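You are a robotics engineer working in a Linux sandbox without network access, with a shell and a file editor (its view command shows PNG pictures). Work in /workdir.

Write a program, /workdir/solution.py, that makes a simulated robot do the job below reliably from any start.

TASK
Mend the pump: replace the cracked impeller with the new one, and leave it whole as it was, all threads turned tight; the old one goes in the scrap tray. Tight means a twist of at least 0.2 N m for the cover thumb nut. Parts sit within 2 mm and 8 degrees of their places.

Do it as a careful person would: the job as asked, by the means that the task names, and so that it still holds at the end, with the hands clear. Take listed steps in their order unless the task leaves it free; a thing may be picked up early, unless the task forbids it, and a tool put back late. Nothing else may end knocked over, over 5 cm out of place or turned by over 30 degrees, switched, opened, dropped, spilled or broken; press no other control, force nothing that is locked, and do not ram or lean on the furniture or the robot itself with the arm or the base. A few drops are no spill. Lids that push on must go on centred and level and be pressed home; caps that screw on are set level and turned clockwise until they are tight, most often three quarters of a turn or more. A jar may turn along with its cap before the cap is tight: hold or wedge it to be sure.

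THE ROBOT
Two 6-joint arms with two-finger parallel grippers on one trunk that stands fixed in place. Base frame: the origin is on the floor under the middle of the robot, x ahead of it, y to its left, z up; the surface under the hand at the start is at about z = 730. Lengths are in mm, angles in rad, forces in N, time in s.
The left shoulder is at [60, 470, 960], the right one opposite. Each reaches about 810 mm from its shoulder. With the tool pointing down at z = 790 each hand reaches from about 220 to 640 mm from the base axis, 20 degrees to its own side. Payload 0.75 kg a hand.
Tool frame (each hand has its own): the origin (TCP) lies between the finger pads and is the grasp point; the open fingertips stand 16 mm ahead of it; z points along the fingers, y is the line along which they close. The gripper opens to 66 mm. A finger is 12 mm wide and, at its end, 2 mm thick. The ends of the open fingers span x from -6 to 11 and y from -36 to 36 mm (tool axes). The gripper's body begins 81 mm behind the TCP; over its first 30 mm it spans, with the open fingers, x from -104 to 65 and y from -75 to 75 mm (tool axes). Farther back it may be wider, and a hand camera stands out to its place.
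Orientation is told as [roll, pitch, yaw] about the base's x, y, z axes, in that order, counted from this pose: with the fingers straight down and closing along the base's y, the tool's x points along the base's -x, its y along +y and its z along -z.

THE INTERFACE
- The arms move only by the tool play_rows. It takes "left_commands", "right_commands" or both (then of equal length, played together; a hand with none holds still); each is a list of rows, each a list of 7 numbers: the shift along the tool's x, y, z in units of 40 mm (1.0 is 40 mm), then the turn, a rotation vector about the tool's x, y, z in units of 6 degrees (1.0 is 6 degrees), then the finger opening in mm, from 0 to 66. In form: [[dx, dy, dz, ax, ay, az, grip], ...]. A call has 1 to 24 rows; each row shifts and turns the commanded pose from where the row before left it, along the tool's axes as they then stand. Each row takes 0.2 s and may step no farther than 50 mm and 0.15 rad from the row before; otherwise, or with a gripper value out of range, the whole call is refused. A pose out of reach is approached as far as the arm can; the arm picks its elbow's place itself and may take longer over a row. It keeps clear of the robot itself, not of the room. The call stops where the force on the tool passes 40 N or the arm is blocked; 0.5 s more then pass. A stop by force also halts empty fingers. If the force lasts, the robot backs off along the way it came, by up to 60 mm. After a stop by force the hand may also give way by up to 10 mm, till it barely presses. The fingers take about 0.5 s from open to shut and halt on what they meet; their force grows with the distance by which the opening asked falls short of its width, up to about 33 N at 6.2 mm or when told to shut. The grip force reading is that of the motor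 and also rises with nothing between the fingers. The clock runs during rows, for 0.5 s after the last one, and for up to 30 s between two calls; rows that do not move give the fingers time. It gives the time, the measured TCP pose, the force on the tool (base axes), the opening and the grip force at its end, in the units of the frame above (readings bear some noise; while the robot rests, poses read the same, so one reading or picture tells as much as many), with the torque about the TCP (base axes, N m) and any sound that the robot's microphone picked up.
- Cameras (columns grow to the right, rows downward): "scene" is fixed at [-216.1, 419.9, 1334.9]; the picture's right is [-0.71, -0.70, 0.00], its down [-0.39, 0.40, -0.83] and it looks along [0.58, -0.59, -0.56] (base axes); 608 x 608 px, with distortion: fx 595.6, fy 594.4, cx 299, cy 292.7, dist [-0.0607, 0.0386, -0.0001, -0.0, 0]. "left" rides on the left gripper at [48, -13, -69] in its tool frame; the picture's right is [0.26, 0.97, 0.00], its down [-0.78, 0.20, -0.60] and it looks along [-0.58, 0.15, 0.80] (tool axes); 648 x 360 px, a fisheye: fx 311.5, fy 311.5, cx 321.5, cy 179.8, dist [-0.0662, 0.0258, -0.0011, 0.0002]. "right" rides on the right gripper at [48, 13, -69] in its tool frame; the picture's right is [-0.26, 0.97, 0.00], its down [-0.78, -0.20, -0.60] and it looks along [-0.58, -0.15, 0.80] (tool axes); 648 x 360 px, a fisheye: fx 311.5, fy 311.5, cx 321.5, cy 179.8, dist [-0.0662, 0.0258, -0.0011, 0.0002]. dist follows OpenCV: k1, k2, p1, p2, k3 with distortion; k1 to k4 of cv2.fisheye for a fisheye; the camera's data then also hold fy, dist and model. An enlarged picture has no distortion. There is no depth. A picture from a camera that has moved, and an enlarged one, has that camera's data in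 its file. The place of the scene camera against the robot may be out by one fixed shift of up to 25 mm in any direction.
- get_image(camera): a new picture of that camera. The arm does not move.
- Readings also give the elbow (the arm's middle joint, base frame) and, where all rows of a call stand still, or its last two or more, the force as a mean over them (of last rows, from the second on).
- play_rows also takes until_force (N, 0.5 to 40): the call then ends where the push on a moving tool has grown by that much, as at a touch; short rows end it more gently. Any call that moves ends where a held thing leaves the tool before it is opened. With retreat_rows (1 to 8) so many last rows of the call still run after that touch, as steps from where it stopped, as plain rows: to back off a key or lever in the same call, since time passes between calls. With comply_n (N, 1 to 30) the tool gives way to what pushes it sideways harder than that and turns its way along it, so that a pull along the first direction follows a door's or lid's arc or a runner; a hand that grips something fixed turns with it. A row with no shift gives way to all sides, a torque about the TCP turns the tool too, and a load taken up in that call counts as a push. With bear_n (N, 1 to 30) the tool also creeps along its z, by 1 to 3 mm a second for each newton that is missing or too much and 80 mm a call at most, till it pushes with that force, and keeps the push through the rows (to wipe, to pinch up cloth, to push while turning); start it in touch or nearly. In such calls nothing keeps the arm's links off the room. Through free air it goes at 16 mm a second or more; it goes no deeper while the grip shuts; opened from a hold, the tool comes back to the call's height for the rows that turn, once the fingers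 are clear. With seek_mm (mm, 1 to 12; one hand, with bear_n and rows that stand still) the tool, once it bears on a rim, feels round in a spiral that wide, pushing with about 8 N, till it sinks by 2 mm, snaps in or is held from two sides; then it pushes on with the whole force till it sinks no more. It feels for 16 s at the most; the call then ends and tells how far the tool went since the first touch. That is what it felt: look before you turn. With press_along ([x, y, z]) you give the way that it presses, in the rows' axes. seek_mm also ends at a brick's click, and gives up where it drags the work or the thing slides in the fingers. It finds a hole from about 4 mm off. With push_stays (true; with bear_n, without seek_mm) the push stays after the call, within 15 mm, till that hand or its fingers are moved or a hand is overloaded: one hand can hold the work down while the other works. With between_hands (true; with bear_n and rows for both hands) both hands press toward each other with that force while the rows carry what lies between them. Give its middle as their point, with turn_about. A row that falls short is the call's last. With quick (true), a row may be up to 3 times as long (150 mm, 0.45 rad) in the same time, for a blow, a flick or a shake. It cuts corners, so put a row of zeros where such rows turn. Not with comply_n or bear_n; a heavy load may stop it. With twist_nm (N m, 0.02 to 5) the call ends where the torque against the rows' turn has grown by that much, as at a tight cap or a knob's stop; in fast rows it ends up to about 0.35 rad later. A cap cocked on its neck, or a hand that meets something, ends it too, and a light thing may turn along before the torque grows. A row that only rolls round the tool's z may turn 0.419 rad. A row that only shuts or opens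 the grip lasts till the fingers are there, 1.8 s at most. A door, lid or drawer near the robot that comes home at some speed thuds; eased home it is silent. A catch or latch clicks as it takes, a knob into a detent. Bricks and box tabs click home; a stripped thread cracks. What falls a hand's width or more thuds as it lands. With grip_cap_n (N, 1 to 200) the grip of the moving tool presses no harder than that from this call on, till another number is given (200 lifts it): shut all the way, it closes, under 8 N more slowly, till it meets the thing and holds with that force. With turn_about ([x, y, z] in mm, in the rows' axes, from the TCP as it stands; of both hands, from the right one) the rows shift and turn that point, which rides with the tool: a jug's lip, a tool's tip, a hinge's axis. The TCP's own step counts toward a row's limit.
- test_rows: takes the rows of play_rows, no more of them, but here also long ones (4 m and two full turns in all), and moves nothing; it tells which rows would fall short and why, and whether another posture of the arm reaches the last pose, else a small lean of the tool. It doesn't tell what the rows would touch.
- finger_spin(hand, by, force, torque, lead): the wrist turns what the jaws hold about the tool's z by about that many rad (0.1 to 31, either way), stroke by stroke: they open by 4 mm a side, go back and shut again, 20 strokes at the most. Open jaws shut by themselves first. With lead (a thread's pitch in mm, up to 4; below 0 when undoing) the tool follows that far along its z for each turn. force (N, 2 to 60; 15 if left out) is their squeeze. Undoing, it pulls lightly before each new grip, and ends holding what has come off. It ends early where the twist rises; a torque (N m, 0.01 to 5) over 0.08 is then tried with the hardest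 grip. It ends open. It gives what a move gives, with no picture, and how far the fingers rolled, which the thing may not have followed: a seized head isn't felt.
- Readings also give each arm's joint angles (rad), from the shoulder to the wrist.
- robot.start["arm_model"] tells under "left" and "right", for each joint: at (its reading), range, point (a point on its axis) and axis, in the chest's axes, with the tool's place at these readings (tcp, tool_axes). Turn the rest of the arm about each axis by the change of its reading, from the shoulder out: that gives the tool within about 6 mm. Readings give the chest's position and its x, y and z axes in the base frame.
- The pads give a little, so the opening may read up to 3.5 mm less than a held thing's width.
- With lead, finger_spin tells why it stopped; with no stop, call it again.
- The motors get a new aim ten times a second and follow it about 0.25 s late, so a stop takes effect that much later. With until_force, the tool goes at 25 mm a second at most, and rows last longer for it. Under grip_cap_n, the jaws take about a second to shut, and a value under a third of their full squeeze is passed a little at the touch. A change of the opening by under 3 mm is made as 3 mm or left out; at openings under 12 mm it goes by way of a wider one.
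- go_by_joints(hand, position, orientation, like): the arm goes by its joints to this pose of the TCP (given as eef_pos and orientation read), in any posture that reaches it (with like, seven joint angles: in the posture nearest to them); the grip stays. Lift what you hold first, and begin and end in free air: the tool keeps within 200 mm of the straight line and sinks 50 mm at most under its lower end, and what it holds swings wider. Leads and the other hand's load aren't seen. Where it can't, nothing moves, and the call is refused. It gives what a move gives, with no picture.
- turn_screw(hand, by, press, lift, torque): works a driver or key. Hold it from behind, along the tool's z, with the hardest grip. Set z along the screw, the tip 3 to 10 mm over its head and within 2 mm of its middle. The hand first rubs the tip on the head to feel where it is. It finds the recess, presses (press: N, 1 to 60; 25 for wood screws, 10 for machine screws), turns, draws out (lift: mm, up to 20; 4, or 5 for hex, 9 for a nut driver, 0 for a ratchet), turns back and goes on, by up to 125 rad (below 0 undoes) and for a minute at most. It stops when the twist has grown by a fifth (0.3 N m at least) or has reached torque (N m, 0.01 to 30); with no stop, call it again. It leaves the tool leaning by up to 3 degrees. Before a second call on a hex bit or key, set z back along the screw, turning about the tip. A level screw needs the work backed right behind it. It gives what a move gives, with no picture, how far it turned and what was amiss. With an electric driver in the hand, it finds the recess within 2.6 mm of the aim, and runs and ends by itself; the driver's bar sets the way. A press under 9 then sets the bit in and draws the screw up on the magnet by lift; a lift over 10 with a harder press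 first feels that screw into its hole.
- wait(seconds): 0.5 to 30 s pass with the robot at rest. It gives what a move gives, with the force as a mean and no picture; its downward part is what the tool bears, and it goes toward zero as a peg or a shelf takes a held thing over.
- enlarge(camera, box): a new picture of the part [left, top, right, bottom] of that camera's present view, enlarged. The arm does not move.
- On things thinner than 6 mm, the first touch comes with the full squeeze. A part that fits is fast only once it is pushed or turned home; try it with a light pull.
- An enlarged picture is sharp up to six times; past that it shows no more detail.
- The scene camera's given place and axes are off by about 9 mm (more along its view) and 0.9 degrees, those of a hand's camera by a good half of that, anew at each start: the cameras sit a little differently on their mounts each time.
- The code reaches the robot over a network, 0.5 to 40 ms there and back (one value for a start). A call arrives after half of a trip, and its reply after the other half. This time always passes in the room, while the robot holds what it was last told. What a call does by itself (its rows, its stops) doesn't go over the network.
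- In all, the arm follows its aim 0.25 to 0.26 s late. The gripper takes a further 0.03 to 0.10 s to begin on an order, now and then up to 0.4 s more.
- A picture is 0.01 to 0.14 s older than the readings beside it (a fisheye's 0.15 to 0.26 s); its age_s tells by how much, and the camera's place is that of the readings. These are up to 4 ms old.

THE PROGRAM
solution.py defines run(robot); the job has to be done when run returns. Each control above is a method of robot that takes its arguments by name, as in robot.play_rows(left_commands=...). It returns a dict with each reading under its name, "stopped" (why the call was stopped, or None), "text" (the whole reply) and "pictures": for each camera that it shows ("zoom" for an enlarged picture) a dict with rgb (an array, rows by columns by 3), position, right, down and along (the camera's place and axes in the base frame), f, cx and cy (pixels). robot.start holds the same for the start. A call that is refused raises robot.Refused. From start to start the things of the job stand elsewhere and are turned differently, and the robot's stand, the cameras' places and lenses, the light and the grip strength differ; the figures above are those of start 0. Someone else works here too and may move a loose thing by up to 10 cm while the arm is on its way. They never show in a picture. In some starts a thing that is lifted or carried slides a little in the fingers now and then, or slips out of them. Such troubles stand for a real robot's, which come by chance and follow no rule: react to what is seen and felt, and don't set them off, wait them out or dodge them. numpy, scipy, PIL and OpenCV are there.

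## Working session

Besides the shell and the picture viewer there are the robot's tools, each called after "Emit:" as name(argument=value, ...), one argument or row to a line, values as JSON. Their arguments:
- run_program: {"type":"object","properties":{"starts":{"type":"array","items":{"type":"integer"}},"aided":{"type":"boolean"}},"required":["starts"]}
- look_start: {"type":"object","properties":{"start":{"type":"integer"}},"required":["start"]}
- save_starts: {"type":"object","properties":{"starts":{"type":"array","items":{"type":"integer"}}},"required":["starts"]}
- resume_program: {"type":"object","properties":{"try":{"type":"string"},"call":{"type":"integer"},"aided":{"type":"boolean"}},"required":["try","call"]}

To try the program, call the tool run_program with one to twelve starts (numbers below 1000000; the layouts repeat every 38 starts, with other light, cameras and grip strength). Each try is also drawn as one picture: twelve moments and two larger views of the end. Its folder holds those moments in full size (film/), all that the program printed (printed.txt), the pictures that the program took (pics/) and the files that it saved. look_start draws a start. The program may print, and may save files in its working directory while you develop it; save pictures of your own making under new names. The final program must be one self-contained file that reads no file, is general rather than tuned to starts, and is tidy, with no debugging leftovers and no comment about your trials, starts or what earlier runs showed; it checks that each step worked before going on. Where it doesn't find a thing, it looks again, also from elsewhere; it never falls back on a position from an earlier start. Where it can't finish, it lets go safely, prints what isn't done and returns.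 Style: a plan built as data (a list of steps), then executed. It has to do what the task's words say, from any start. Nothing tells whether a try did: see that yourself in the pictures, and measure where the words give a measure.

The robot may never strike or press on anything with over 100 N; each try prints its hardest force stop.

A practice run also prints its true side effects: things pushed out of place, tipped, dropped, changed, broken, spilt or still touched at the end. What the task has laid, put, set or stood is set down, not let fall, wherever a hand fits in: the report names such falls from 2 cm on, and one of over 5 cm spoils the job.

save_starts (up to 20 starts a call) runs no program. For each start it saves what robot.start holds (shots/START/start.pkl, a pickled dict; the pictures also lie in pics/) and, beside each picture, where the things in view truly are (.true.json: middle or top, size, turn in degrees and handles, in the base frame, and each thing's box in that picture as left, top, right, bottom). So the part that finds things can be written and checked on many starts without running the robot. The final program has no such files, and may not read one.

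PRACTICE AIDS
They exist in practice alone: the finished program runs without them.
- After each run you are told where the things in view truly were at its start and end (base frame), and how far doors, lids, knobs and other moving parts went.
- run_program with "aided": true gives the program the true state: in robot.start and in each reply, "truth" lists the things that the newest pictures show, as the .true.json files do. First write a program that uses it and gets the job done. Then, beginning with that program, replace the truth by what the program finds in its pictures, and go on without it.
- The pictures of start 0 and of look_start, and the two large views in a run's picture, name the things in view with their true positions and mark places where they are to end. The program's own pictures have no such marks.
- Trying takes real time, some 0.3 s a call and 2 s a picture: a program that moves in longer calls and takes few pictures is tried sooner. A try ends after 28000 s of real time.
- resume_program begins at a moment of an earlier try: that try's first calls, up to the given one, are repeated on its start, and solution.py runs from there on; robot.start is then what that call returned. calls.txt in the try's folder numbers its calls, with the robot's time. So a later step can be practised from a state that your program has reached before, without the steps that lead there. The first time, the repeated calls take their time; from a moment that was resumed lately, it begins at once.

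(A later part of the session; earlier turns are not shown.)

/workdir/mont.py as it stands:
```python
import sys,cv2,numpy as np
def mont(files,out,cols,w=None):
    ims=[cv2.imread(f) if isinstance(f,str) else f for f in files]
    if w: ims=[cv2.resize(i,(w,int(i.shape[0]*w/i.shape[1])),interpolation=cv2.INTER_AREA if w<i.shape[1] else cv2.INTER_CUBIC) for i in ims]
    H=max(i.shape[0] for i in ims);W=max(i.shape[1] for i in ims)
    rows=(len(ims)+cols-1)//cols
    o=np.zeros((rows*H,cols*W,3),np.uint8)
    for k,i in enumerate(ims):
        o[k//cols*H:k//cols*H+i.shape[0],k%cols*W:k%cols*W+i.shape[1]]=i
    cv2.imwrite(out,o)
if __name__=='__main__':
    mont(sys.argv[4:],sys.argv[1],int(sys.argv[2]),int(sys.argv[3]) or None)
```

View /workdir/v/m.png

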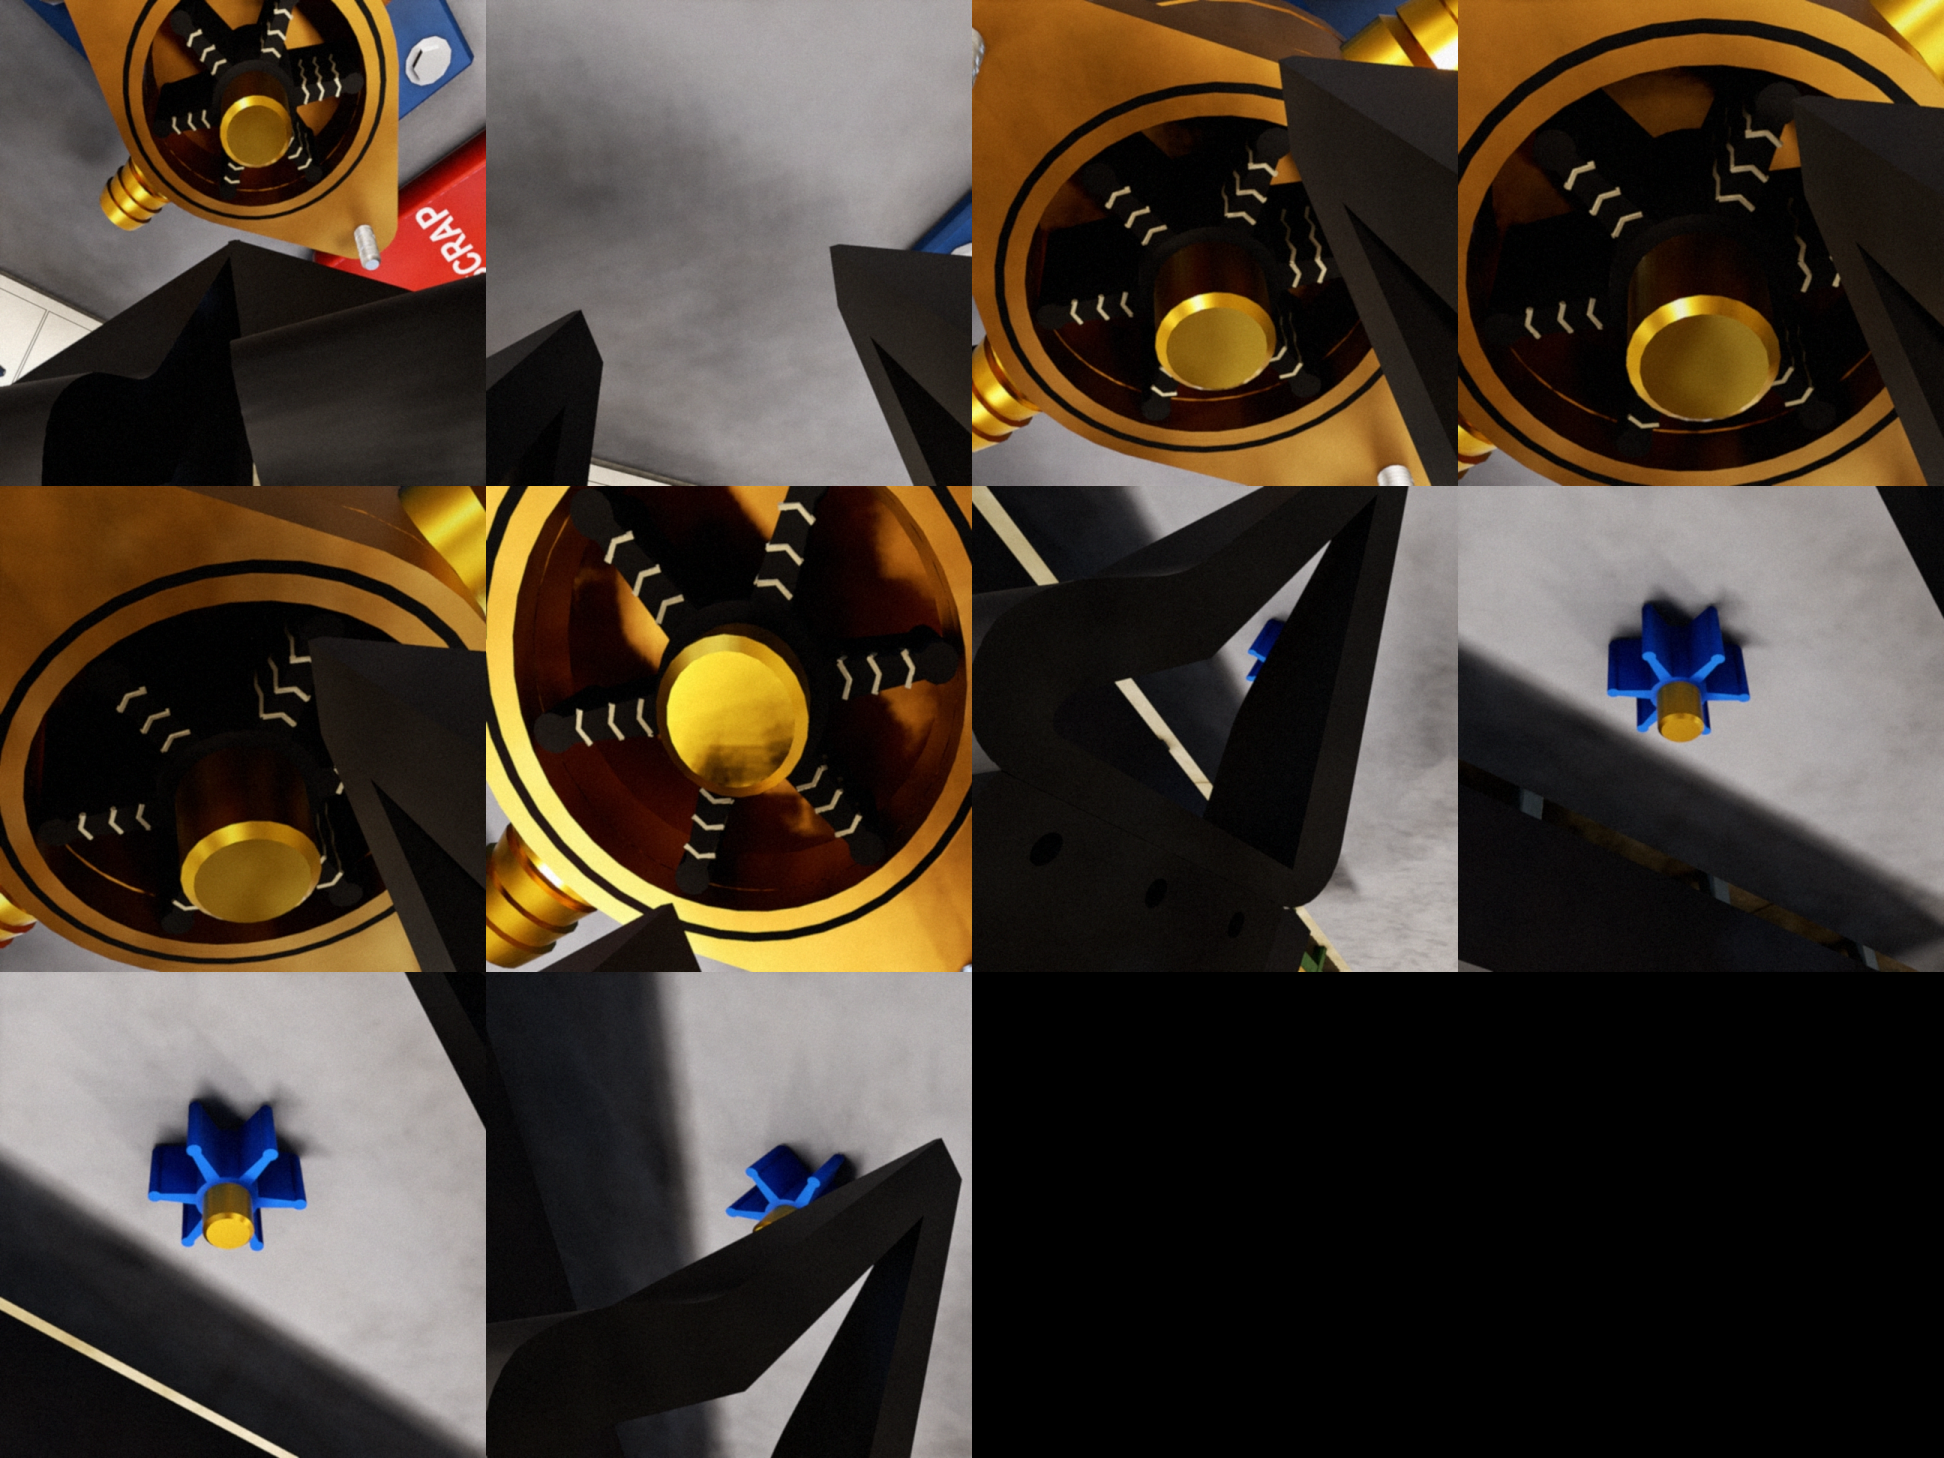

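```bash
cd /workdir && ls && ls runs && wc -l src/*.py devtools.py x3.py dv.py && cat src/a_geom.py src/b_shapes.py
```

```text
an1.py
an2.py
an3.py
ba.py
devtools.py
dv.py
fit1.pkl
fit2.pkl
lib0.py
mont.py
pics
runs
shots
solution.py
src
start0
t1.py
t2.py
t3.py
t4.py
t5.py
t6.py
tab.py
v
vis0.py
x1.py
x2.py
x3.py
002_start1
004_start2
005_start2
006_start2
007_start0
007_start11
007_start2
008_start13
008_start19
009_start11
009_start2
010_start2
011_start2
012_start0
013_start0
014_start0
015_start0
016_start0
017_start0
018_start0
   85 src/a_geom.py
   79 src/b_shapes.py
  172 src/c_pics.py
   43 src/d_models.py
  224 src/e_arm.py
   49 devtools.py
   67 x3.py
   44 dv.py
  763 total
import copy

import cv2
import numpy as np
from scipy.ndimage import gaussian_filter1d
from scipy.spatial import ConvexHull
from scipy.spatial.transform import Rotation

# ---------------------------------------------------------------- poses

UP = np.array([0.0, 0.0, 1.0])
FINGERS_DOWN = np.diag([-1.0, 1.0, -1.0])


def turn(vector):
    return Rotation.from_rotvec(vector).as_matrix()


def turn_of(matrix):
    return Rotation.from_matrix(matrix[:3, :3]).as_rotvec()


def frame(place=(0, 0, 0), axes=None):
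    pose = np.eye(4)
    pose[:3, 3] = place
    if axes is not None:
        pose[:3, :3] = axes
    return pose


def upright(place, yaw=0.0):
    return frame(place, turn(UP * yaw))


def nudge(six):
    """The pose that shifts by six[:3] and turns by six[3:]."""
    return frame(six[:3], turn(six[3:]))


def six_of(pose):
    return np.r_[pose[:3, 3], turn_of(pose)]


def inv(pose):
    return frame(-pose[:3, :3].T @ pose[:3, 3], pose[:3, :3].T)


def carry(pose, points):
    return np.asarray(points, float) @ pose[:3, :3].T + pose[:3, 3]


def raised(pose, height):
    return frame(UP * height) @ pose


def unit(v):
    return v / (np.linalg.norm(v, axis=-1, keepdims=True) + 1e-12)


def yaw_of(pose):
    return np.arctan2(pose[1, 0] - pose[0, 1], pose[0, 0] + pose[1, 1])


def tilt_of(pose):
    return np.arccos(np.clip(pose[2, 2], -1, 1))


def wrap(angle, period=2 * np.pi):
    return (angle + period / 2) % period - period / 2


def spread(mm, degrees):
    """Standard deviations of a pose, from one or three lengths and angles."""
    return np.r_[np.broadcast_to(mm, 3), np.radians(np.broadcast_to(degrees, 3))]


def pointing_down(place, yaw, lean=0.0):
    """A tool pose with the fingers down, or leaning forward about their closing line."""
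    return frame(place, turn(UP * yaw) @ turn([0, -lean, 0]) @ FINGERS_DOWN)


def wrist_of(tool):
    return carry(tool, (0, 0, -200))


# ---------------------------------------------------------------- shapes

GREY, BRASS, BLUE, RED, DARK, STEEL = range(6)


def circle(radius, at=(0, 0), sides=32):
    angles = (np.arange(sides) + 0.5) * 2 * np.pi / sides
    return np.c_[np.cos(angles), np.sin(angles)] * radius + at


def hull(*outlines):
    points = np.vstack(outlines)
    return points[ConvexHull(points).vertices]


def oblong(half_x, half_y, radius):
    return hull(*[circle(radius, (sx * (half_x - radius), sy * (half_y - radius)), 12)
                  for sx in (-1, 1) for sy in (-1, 1)])


class Solid:
    """A convex solid between two outlines, with points sampled along its edges."""

    def __init__(self, colour, outline, low, high, top=None, pose=np.eye(4), sure=1.0, step=1.5):
        count = len(outline)
        a = carry(pose, np.c_[outline, np.full(count, low)])
        b = carry(pose, np.c_[outline if top is None else top, np.full(count, high)])
        a2, b2 = np.roll(a, -1, 0), np.roll(b, -1, 0)
        sides = unit(np.cross(a2 - a, b - a))
        lid = np.tile(pose[:3, 2], (count, 1))
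        self.colour = colour
        self.normals = np.vstack([sides, lid[0], -lid[0]])
        self.offsets = np.sum(self.normals * np.vstack([a, b[0], a[0]]), 1)
        self.corners = np.vstack([a, b])
        edges = zip(np.vstack([a, b, a]), np.vstack([a2, b2, b]), np.vstack([sides] * 3),
                    np.vstack([-lid, lid, np.roll(sides, 1, 0)]))
        samples = []
        for start, end, face1, face2 in edges:
            length = np.linalg.norm(end - start)
            n = max(1, round(length / step))
            for k in range(n):
                samples.append(np.r_[start + (end - start) * (k + 0.5) / n, (end - start) / length,
                                     face1, face2, sure * length / n / step])
        self.samples = np.array(samples)

    def cast(self, origin, rays):
        """The distance along each ray to this solid (infinite where it misses)."""
        slope = rays @ self.normals.T
        slope[np.abs(slope) < 1e-9] = 1e-9
        reach = (self.offsets - self.normals @ origin) / slope
        enter = np.where(slope < 0, reach, -np.inf).max(1)
        leave = np.where(slope > 0, reach, np.inf).min(1)
        return np.where((enter < leave) & (enter > 0), enter, np.inf)


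def placed(solids, pose):
    """Copies of solids, moved by a pose."""
    copies = [copy.copy(solid) for solid in solids]
    for solid in copies:
        solid.normals = solid.normals @ pose[:3, :3].T
        solid.offsets = solid.offsets + solid.normals @ pose[:3, 3]
        solid.corners = carry(pose, solid.corners)
        directions = solid.samples[:, 3:12].reshape(-1, 3) @ pose[:3, :3].T
        solid.samples = np.c_[carry(pose, solid.samples[:, :3]), directions.reshape(-1, 9), solid.samples[:, 12]]
    return copies


def cast(bodies, rays):
    """Distance to, and colour of, what rays from a camera meet among (solids, pose) pairs."""
    distance, colour = np.full(len(rays), np.inf), np.full(len(rays), GREY)
    for solids, pose in bodies:
        origin, local = inv(pose)[:3, 3], rays @ pose[:3, :3]
        for solid in solids:
            hit = solid.cast(origin, local)
            colour[hit < distance] = solid.colour
            distance = np.minimum(distance, hit)
    return distance, colour
```

```bash
cd /workdir && cat src/c_pics.py src/d_models.py
```

```text
# ---------------------------------------------------------------- pictures


def ramp(x, low, high):
    return np.clip((x - low) / (high - low), 0, 1)


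class Picture:
    """A white-balanced picture, its lens, and how much each pixel shows of each colour."""

    def __init__(self, data):
        self.pose = frame(data["position"], Rotation.from_matrix(
            np.c_[data["right"], data["down"], data["along"]]).as_matrix())
        self.focal = np.array([data["f"], data.get("fy", data["f"])])
        self.centre = np.array([data["cx"], data["cy"]])
        self.size = np.array(data["rgb"].shape[1::-1])
        self.slants = np.linspace(0, 1.35, 1400)
        k = data.get("dist", np.zeros(4))
        if data.get("model") == "fisheye":
            self.radii = self.slants * np.polyval([k[3], k[2], k[1], k[0], 1], self.slants ** 2)
        else:
            self.radii = np.tan(self.slants) * np.polyval([k[1], k[0], 1], np.tan(self.slants) ** 2)
        self.rgb = self.balance(data["rgb"].astype(np.float32))
        r, g, b = np.moveaxis(cv2.GaussianBlur(self.rgb, (0, 0), 0.7), 2, 0)
        top = np.maximum(np.maximum(r, g), b)
        red = ramp((r - g) / (top + 0.1), 0.42, 0.58) * ramp((g - b) / (top + 0.1), 0.25, 0.12)
        brass = ramp((np.minimum(r, g) - b) / (top + 0.1), 0.12, 0.3) * (1 - red)
        blue = ramp((b - r) / (top + 0.1), 0.12, 0.3)
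        plain = np.clip(1 - red - brass - blue, 0, 1)
        dark = plain * ramp(top, 0.42, 0.22)
        self.colours = np.dstack([plain - dark, brass, blue, red, dark, plain - dark])

    @staticmethod
    def balance(rgb):
        """Scale the channels so that the commonest near-grey, the bench, becomes 1."""
        pixels = cv2.blur(rgb, (5, 5))[::4, ::4].reshape(-1, 3) + 1
        top = pixels.max(1)
        pixels = pixels[(top > 70) & (top < 250) & (pixels.min(1) > 0.68 * top)]
        if len(pixels) < 50:
            return rgb / 180
        tints = np.log(pixels[:, [0, 2]] / pixels[:, [1]])
        votes, red, blue = np.histogram2d(*tints.T, 40, [[-0.4, 0.4]] * 2)
        i, j = np.unravel_index(cv2.GaussianBlur(votes, (0, 0), 1.5).argmax(), votes.shape)
        near = np.linalg.norm(tints - [red[i] + 0.01, blue[j] + 0.01], axis=1) < 0.08
        return rgb / np.median(pixels[near], 0).astype(np.float32)

    def project(self, points):
        """Pixels of points given in the camera's frame."""
        aside = np.linalg.norm(points[..., :2], axis=-1, keepdims=True) + 1e-9
        radius = np.interp(np.arctan2(aside, points[..., 2:]), self.slants, self.radii)
        return points[..., :2] / aside * radius * self.focal + self.centre

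    def rays(self, pixels):
        flat = (np.asarray(pixels, float) - self.centre) / self.focal
        radius = np.linalg.norm(flat, axis=-1, keepdims=True) + 1e-9
        slant = np.interp(radius, self.radii, self.slants)
        return np.concatenate([flat / radius * np.sin(slant), np.cos(slant)], -1)

    def shows(self, pixels, margin=3):
        inside = np.all((pixels >= margin) & (pixels <= self.size - 1 - margin), -1)
        return inside & (np.linalg.norm((pixels - self.centre) / self.focal, axis=-1) < 1.02)

    @staticmethod
    def read(image, pixels):
        """Values of an image at a rows-by-columns grid of pixels."""
        pixels = pixels.astype(np.float32)
        return cv2.remap(image, pixels[..., 0], pixels[..., 1], cv2.INTER_LINEAR, None, cv2.BORDER_REPLICATE)


class Outline:
    """The edges of a body that a picture should show, with the colours on their two sides."""

    def __init__(self, picture, solids, pose, others=()):
        samples = np.vstack([solid.samples for solid in solids])
        points = carry(pose, samples[:, :3])
        sight = unit(points) @ pose[:3, :3]
        front1, front2 = (np.sum(samples[:, k:k + 3] * sight, 1) < 0 for k in (6, 9))
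        crease = np.sum(samples[:, 6:9] * samples[:, 9:12], 1) < 0.8
        keep = ((front1 != front2) | (front1 & crease)) & (samples[:, 12] > 0)
        keep &= picture.shows(picture.project(points), -40)
        samples, points = samples[keep], points[keep]
        pixels = picture.project(points)
        along = picture.project(points + 0.1 * samples[:, 3:6] @ pose[:3, :3].T) - pixels
        normals = unit(along) @ [[0, 1], [-1, 0]]
        bodies = [(solids, pose), *others]
        open_view = cast(bodies, unit(points))[0] > np.linalg.norm(points, axis=1) - 0.4
        inner, outer = (cast(bodies, picture.rays(pixels + side * normals))[1] for side in (-1.5, 1.5))
        keep = open_view & (inner != outer)
        self.points, self.pixels, self.normals = samples[keep, :3], pixels[keep], normals[keep]
        self.inner, self.outer = inner[keep], outer[keep]
        self.weights = np.minimum(np.linalg.norm(along[keep], axis=1) * 5, 1) * samples[keep, 12]

    def evidence(self, picture, pixels, reach):
        """How well each place across each edge looks like that edge."""
        offsets = np.arange(-reach - 4, reach + 4.1, 0.5)
        lines = pixels[:, None] + offsets[:, None] * self.normals[:, None]
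        aside = self.normals[:, None] @ [[0, 1], [-1, 0]]
        profile = sum(picture.read(picture.rgb, lines + k * aside) for k in (-1, 0, 1)) / 3
        slope = np.linalg.norm(gaussian_filter1d(profile, 1.6, 1, order=1), axis=2)
        colours, rows = picture.read(picture.colours, lines), np.arange(len(pixels))
        contrast = colours[rows, :, self.inner] - colours[rows, :, self.outer]
        contrast = gaussian_filter1d(contrast, 1.5, 1)
        match = np.clip((contrast[:, :-8] - contrast[:, 8:])[:, 4:-4] / 1.2, 0, 1)
        match[(self.inner % STEEL == GREY) & (self.outer % STEEL == GREY)] = 0.5
        return offsets[8:-8], slope[:, 8:-8], match * picture.shows(lines[:, 8:-8])

    def find(self, picture, pixels, reach):
        """The offset across each edge at which the picture shows it, and how clearly."""
        offsets, slope, match = self.evidence(picture, pixels, reach)
        left, mid, right = slope[:, :-2], slope[:, 1:-1], slope[:, 2:]
        clear = np.sqrt(np.minimum(mid / 0.08, 1)) * match[:, 1:-1] * ((mid >= left) & (mid > right))
        best = (clear * mid ** 0.3 * np.exp(-0.7 * (offsets[1:-1] / reach) ** 2)).argmax(1)
        left, mid, right, clear = (a[np.arange(len(best)), best] for a in (left, mid, right, clear))
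        return offsets[1:-1][best] + 0.25 * np.clip((right - left) / (2 * mid - left - right + 1e-9), -1, 1), clear


def slid(picture, solids, pose, others=(), radius=60):
    """The pose, swung about the camera to where the body's colours lie in the picture."""
    edges = Outline(picture, solids, pose, others)
    if not picture.shows(edges.pixels).any():
        return pose
    steps = np.arange(-radius, radius + 1, 2.0)
    shifts = np.stack(np.meshgrid(steps, steps), -1).reshape(-1, 2)
    colours, rows, score = cv2.GaussianBlur(picture.colours, (0, 0), 2), np.arange(len(edges.pixels)), 0
    for side in (-1, 1):
        pixels = (edges.pixels + side * 4 * edges.normals)[:, None] + shifts
        seen = picture.read(colours, pixels)
        score = score - side * (seen[rows, :, edges.inner] - seen[rows, :, edges.outer]) * picture.shows(pixels)
    middle = edges.pixels[picture.shows(edges.pixels)].mean(0)
    best = shifts[(edges.weights @ np.clip(score, 0, 2)).argmax()]
    return frame(axes=turn(np.cross(picture.rays(middle), picture.rays(middle + best)))) @ pose


class Fit:
    """The pose of a body in a camera's frame that best lays its edges on the picture's."""

    def __init__(self, picture, solids, guess, doubt, others=(), about=np.eye(4), reaches=(8, 5, 3, 2), start=None):
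        """doubt: how far the guess may be out, along the axes of the frame about (body's frame)."""
        self.pose, self.support, self.seen = guess if start is None else start, 0.0, 0.0
        prior = self.information = np.linalg.inv(doubt if doubt.ndim == 2 else np.diag(doubt ** 2))
        six = six_of(inv(guess @ about) @ self.pose @ about)

        def moved(change):
            return guess @ about @ nudge(change) @ inv(about)

        for reach in reaches:
            edges = self.edges = Outline(picture, solids, self.pose, others)
            if len(edges.points) < 5:
                break
            offsets, clear = edges.find(picture, edges.pixels, reach)
            targets = np.sum(edges.pixels * edges.normals, 1) + offsets

            def across(change):
                return np.sum(picture.project(carry(moved(change), edges.points)) * edges.normals, 1)

            now = across(six)
            slopes = np.stack([(across(six + step) - now) / step.sum() for step in np.diag(spread(0.01, 0.01))], 1)
            change = np.zeros(6)
            for scale in np.geomspace(reach, max(reach / 5, 0.6), 8):
                misses = targets - now - slopes @ change
                weights = edges.weights * clear / (1 + (misses / scale) ** 2) ** 2 / max(scale, 1.5) ** 2
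                self.information = prior + slopes.T @ (weights[:, None] * slopes)
                change = np.linalg.solve(self.information, slopes.T @ (weights * (targets - now)) - prior @ six)
            six = six + change
            self.pose = moved(six)
            self.misses, self.clear = misses, clear
            self.seen = np.sum(edges.weights * picture.shows(edges.pixels))
            self.support = np.sum(edges.weights * (clear > 0.25) * (np.abs(misses) < 1.2)) / max(self.seen, 1)
        self.doubt = np.linalg.inv(self.information)
        self.good = self.support > 0.45 and self.seen > 30


# ---------------------------------------------------------------- the parts

BENCH = 730.0
STUD_Y = 54.0
FLANGE_Z = 80.0
LOZENGE = hull(circle(38, sides=64), circle(11, (0, STUD_Y)), circle(11, (0, -STUD_Y)))


def make_pump(P={}):
    g = lambda k, v: P.get(k, v)
    solids = [Solid(BLUE, oblong(g('px', 55.7), g('py', 71), g('pr', 2.5)), 0, g('pz', 3.3)),
              Solid(BLUE, circle(24), 3, 45, sure=0),
              Solid(BRASS, circle(g('br', 37.9), sides=48), g('bz', 45), 72, sure=0.5),
              Solid(BRASS, LOZENGE, g('fz', 70.4), FLANGE_Z)]
    for sx in (-1, 1):
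        port = frame((0, 0, g('oz', 60.5)), turn([0, sx * np.pi / 2, 0]))
        solids.append(Solid(BRASS, circle(g('or', 9.1), sides=16), 30, g('ol', 65.3), pose=port, sure=0.3))
        solids += [Solid(STEEL, circle(g('wr', 8.5), (sx * g('wx', 41.4), sy * g('wy', 56.5)), 20), 3, g('wz', 7.7)) for sy in (-1, 1)]
    return solids


def make_cover(P={}):
    return [Solid(BRASS, LOZENGE, 0, P.get('ct', 5)), Solid(BRASS, circle(15), 5, 20.5)]


def make_nut(P={}):
    return [Solid(STEEL, circle(P.get('nr', 12.9)), 0, 14), Solid(DARK, circle(P.get('hr', 3.2), sides=16), 13.9, 14.01, step=0.7)]


def make_fingers(opening, P={}):
    g = lambda k, v: P.get(k, v)
    fingers = []
    for side in (-1, 1):
        def section(x0, x1, thick, inner):
            y = np.sort(side * (opening / 2 + np.array([inner, thick])))
            return np.array([[x0, y[0]], [x1, y[0]], [x1, y[1]], [x0, y[1]]])
        fingers.append(Solid(DARK, section(g('xc', -11.9), g('xd', 15), g('yb', 14.6), g('fb', 2.8)), -15, g('zt', 16),
                             section(g('xa', -1.25), g('xb', 8.75), g('yt', 1.5), g('fy', 0)), step=0.7))
        fingers[-1].samples[fingers[-1].samples[:, 2] < -10, 12] = 0
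        fingers.append(Solid(DARK, section(-20, 22, 32, 4), -50, -15, section(-11.9, 15, 14.6, 2.8), sure=0, step=50))
    return fingers
```

```bash
cd /workdir && cat src/e_arm.py
```

```text
# ---------------------------------------------------------------- the arms

MOVING_JOINTS = [0, 1, 3, 4, 5, 6]
LAGS = np.array([[-4, -35, -5, -3, -4, -3], [4, 10, 11, 3, 3, 3]]) / 1000   # by joint, turning either way
NEGLIGIBLE = np.array([0.6, 1.5, 1.5, 1.5, 1.5, 3]) / 1000


class Trouble(Exception):
    """A step didn't work."""


class Arm:
    """One arm: its kinematics, what its camera has shown of their errors, and its moves."""

    def __init__(self, robot, name):
        self.robot, self.name = robot, name
        model, chest = robot.start["arm_model"][name], np.array(robot.start["chest position"])
        self.rest = np.array(model["at"])[MOVING_JOINTS]
        self.pivots = np.array(model["point"])[MOVING_JOINTS] + chest
        self.axes = unit(np.array(model["axis"])[MOVING_JOINTS])
        self.tool = frame(model["tcp"] + chest, Rotation.from_matrix(np.transpose(model["tool_axes"])).as_matrix())
        self.lags, self.grip, self.held, self.hold = LAGS.copy(), 66.0, None, None
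        self.note(robot.start)
        self.command = self.seen_from = self.reading
        self.mount = inv(self.reading) @ Picture(robot.start["pictures"][name]).pose
        self.errors = np.zeros(18)
        self.doubt = np.diag(np.r_[np.radians([0.4, 0.7, 0.7, 2, 2, 3]), spread(7, 0.4), spread(0.5, 0.3)] ** 2)

    def note(self, reply):
        self.reply = reply
        axes = Rotation.from_euler("xyz", reply[self.name + "_orientation"]).as_matrix() @ FINGERS_DOWN
        self.reading = frame(reply[self.name + "_eef_pos"], axes)
        self.joints = self.solve(self.reading, np.array(reply[self.name + "_joint angles"])[MOVING_JOINTS])
        self.opening = reply[self.name + "_opening"]
        self.force = np.array(reply[self.name + "_ft_force"])
        self.twist = reply[self.name + "_moment"][2]
        return reply

    def forward(self, joints):
        """The tool's pose at these joint angles, and its Jacobian."""
        pose, axes, pivots = np.eye(4), [], []
        for axis, pivot, turned in zip(self.axes, self.pivots, turn(self.axes * (joints - self.rest)[:, None])):
            axes.append(pose[:3, :3] @ axis)
            pivots.append(carry(pose, pivot))
            pose = pose @ frame(pivot - turned @ pivot, turned)
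        pose = pose @ self.tool
        return pose, np.c_[np.cross(axes, pose[:3, 3] - pivots), axes].T

    def solve(self, goal, joints):
        for _ in range(40):
            pose, jacobian = self.forward(joints)
            step = np.linalg.solve(jacobian, np.r_[goal[:3, 3] - pose[:3, 3], turn_of(goal @ inv(pose))])
            joints = joints + step * min(1, 0.3 / (np.abs(step).max() + 1e-12))
            joints[2] = max(joints[2], 0.2)
            if np.abs(step).max() < 1e-6:
                break
        return joints

    def true_pose(self, joints, errors=None):
        """Where the tool really is: errors are joint offsets, a shift of the base, and a local rest."""
        errors = self.errors if errors is None else errors
        return nudge(errors[6:12]) @ self.forward(joints + errors[:6])[0] @ nudge(errors[12:])

    def true_joints(self, goal, near=None):
        goal = inv(self.base) @ goal @ inv(nudge(self.errors[12:]))
        if near is None:
            yaw = yaw_of(goal @ frame(axes=FINGERS_DOWN)) - self.azimuth(wrist_of(goal))
            near = np.array([-self.azimuth(wrist_of(goal)), 0.5, 1.2, 0, 1.4, wrap(yaw)])
        return self.solve(goal, near + self.errors[:6]) - self.errors[:6]

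    @property
    def base(self):
        return nudge(self.errors[6:12])

    @property
    def pose(self):
        return self.true_pose(self.joints)

    @property
    def camera(self):
        return self.pose @ self.mount

    @property
    def lag(self):
        """How far each joint's command lies beyond the joint."""
        return self.solve(self.command, self.joints) - self.joints

    def azimuth(self, place):
        return np.arctan2(place[1] - self.pivots[1, 1], place[0] - self.pivots[1, 0])

    def stretch(self, pose):
        """How far the wrist has to be from the shoulder."""
        return np.linalg.norm(wrist_of(pose) - carry(self.base, self.pivots[1]))

    # ---- seeing

    def look(self):
        return Picture(self.robot.get_image(camera=self.name)["pictures"][self.name])

    def fingers(self):
        """The fingers as a body in the camera's frame."""
        return make_fingers(self.opening), inv(self.mount)

    def find_mount(self, picture):
        """Place the camera on the hand by the fingers in its picture."""
        solids, guess = self.fingers()
        fit = Fit(picture, solids, guess, spread(5, 0.4), about=inv(guess), reaches=(30, 20, 10, 5, 3, 2))
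        if fit.good:
            self.mount = inv(fit.pose)
        return fit.good

    def camera_slopes(self):
        """How the camera's pose depends on the errors; their local part fades with travel."""
        gone = six_of(inv(self.seen_from) @ self.reading)
        kept = np.exp(-(np.linalg.norm(gone[:3]) + 100 * np.linalg.norm(gone[3:]) + 10) / 150)
        fade = np.r_[np.ones(12), np.full(6, kept)]
        self.seen_from, self.errors = self.reading, self.errors * fade
        fresh = np.r_[np.zeros(12), spread(0.7, 0.25) ** 2] * (1 - fade ** 2)
        self.doubt = self.doubt * np.outer(fade, fade) + np.diag(fresh)
        back = inv(self.camera)
        return np.stack([six_of(back @ self.true_pose(self.joints, self.errors + step) @ self.mount) / 1e-4
                         for step in np.eye(18) * 1e-4], 1)

    def locate(self, picture, solids, pose, others):
        """Correct the arm's errors by a fixed body of known pose in its camera's picture."""
        slopes = self.camera_slopes()
        guess, doubt = inv(self.camera) @ pose, slopes @ self.doubt @ slopes.T
        if np.trace(doubt[3:, 3:]) > np.radians(1.5) ** 2:
            fit = Fit(picture, solids, guess, doubt, others, inv(guess), (14, 10, 8, 5, 3, 2),
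                      slid(picture, solids, guess, others))
        else:
            fit = Fit(picture, solids, guess, doubt, others, inv(guess))
        if fit.good:
            gain = self.doubt @ slopes.T @ np.linalg.inv(doubt)
            self.errors = self.errors + gain @ six_of(guess @ inv(fit.pose))
            self.doubt = self.doubt - gain @ (doubt - fit.doubt) @ gain.T
        return fit

    # ---- moving

    def play(self, poses, grips=None, **options):
        """Command these poses, a row each; tell whether they ran to their end."""
        for k in range(0, len(poses), 24):
            rows = []
            for n, pose in enumerate(poses[k:k + 24], k):
                step = six_of(inv(self.command) @ pose)
                self.command, self.grip = pose, float(grips[n]) if grips else self.grip
                rows.append([*np.round(step / spread(40, 6), 6).tolist(), self.grip])
            if self.note(self.robot.play_rows(**{self.name + "_commands": rows}, **options))["stopped"]:
                say('STOP', self.reply["stopped"])
                self.command = self.reading
                return False
        return True

    def line(self, start, end, stride=40):
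        """Poses on a straight way between two sets of joint angles."""
        a, b = self.forward(start)[0], self.forward(end)[0]
        count = int(max(np.linalg.norm(b[:3, 3] - a[:3, 3]) / stride, np.linalg.norm(turn_of(inv(a) @ b)) / 0.14)) + 1
        while True:
            poses = [frame(a[:3, 3] + (b[:3, 3] - a[:3, 3]) * k, self.forward(start + (end - start) * k)[0][:3, :3])
                     for k in np.linspace(0, 1, count + 1)]
            if all(np.linalg.norm(turn_of(inv(p) @ q)) < 0.145 for p, q in zip(poses, poses[1:])):
                return poses[1:]
            count += 1

    def shift(self, change, stride=40, eager=1.0, free=True, **options):
        """Change the joints by so much along a straight line, first taking up their friction."""
        before, lag, ways = self.joints, self.lag, (change > 0).astype(int)
        short = self.lags[ways, range(6)] - lag
        taut = before + lag + eager * short * (short * change > 0 if eager < 1 else change != 0)
        poses = self.line(before + lag, taut) + self.line(taut, taut + change, stride)
        done = self.play(poses + poses[-1:], **options)
        if done and free:
            surprise = (self.lag - self.lags[ways, range(6)]) * ((self.joints - before) * np.sign(change) > 0.004)
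            self.lags += 0.45 * np.clip(surprise, -0.02, 0.02)
            self.lags[ways, range(6)] += 0.2 * np.clip(surprise, -0.02, 0.02)
            self.lags = np.clip(self.lags, LAGS - 0.025, LAGS + 0.025)
        return done

    def step(self, goal, **options):
        change = self.true_joints(goal) - self.joints
        return self.shift(np.where(np.abs(change) < NEGLIGIBLE, 0, change), **options)

    def miss(self, goal, point):
        """How far a point of the tool, and the tool's turn, are from the goal's."""
        return np.r_[carry(goal, point) - carry(self.pose, point), turn_of(goal @ inv(self.pose))]

    def settle(self, goal, within, point=(0, 0, 12), tries=6):
        """Trim the pose, by the joints that follow best, till it is within these bounds of the goal."""
        for count in range(tries + 1):
            miss = self.miss(goal, point)
            if np.all(np.abs(miss) < within) or count == tries:
                say('   settled', count, miss[:3], np.degrees(miss[3:]))
                return np.abs(miss / within).max()
            jacobian = self.forward(self.joints)[1]
            jacobian[:3] += np.cross(jacobian[3:].T, self.pose[:3, :3] @ point).T
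            for joints in ([0, 2, 3, 4, 5], [0, 1, 2, 3, 4, 5]):
                change, part = np.zeros(6), jacobian[:, joints] / within[:, None]
                change[joints] = np.linalg.solve(part.T @ part + 200 * np.eye(len(joints)), part.T @ (miss / within))
                if np.all(np.abs(miss - jacobian @ change) < 0.6 * within):
                    break
            self.shift(np.where(np.abs(change) < NEGLIGIBLE / 2, 0, 0.8 * change), eager=0.6)

    def squeeze(self, opening):
        """Take the tension out of the joints, then move the fingers."""
        poses = self.line(self.joints + self.lag, self.joints + self.lags.mean(0))
        return self.play(poses + poses[-1:], [self.grip] * len(poses) + [opening])

    def swing(self, centre, angle, **options):
        """Turn the hand about the upright through a point."""
        if self.pose[2, 2] < -np.cos(0.06):
            count = int(abs(angle) / 0.41) + 1
            return self.play([self.command @ upright((0, 0, 0), -angle * (k + 1) / count) for k in range(count)],
                             **options)
        count = int(abs(angle) / 0.13) + 1
        joints, lag, poses = self.joints, self.lag, []
        for k in range(count):
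            goal = upright(centre, angle * (k + 1) / count) @ frame(-centre) @ self.pose
            change = self.true_joints(goal, joints) - joints
            joints, lag = joints + change, np.clip(lag + 3 * change, *self.lags)
            poses.append(self.forward(joints + lag)[0])
        return self.play(poses, **options)
```

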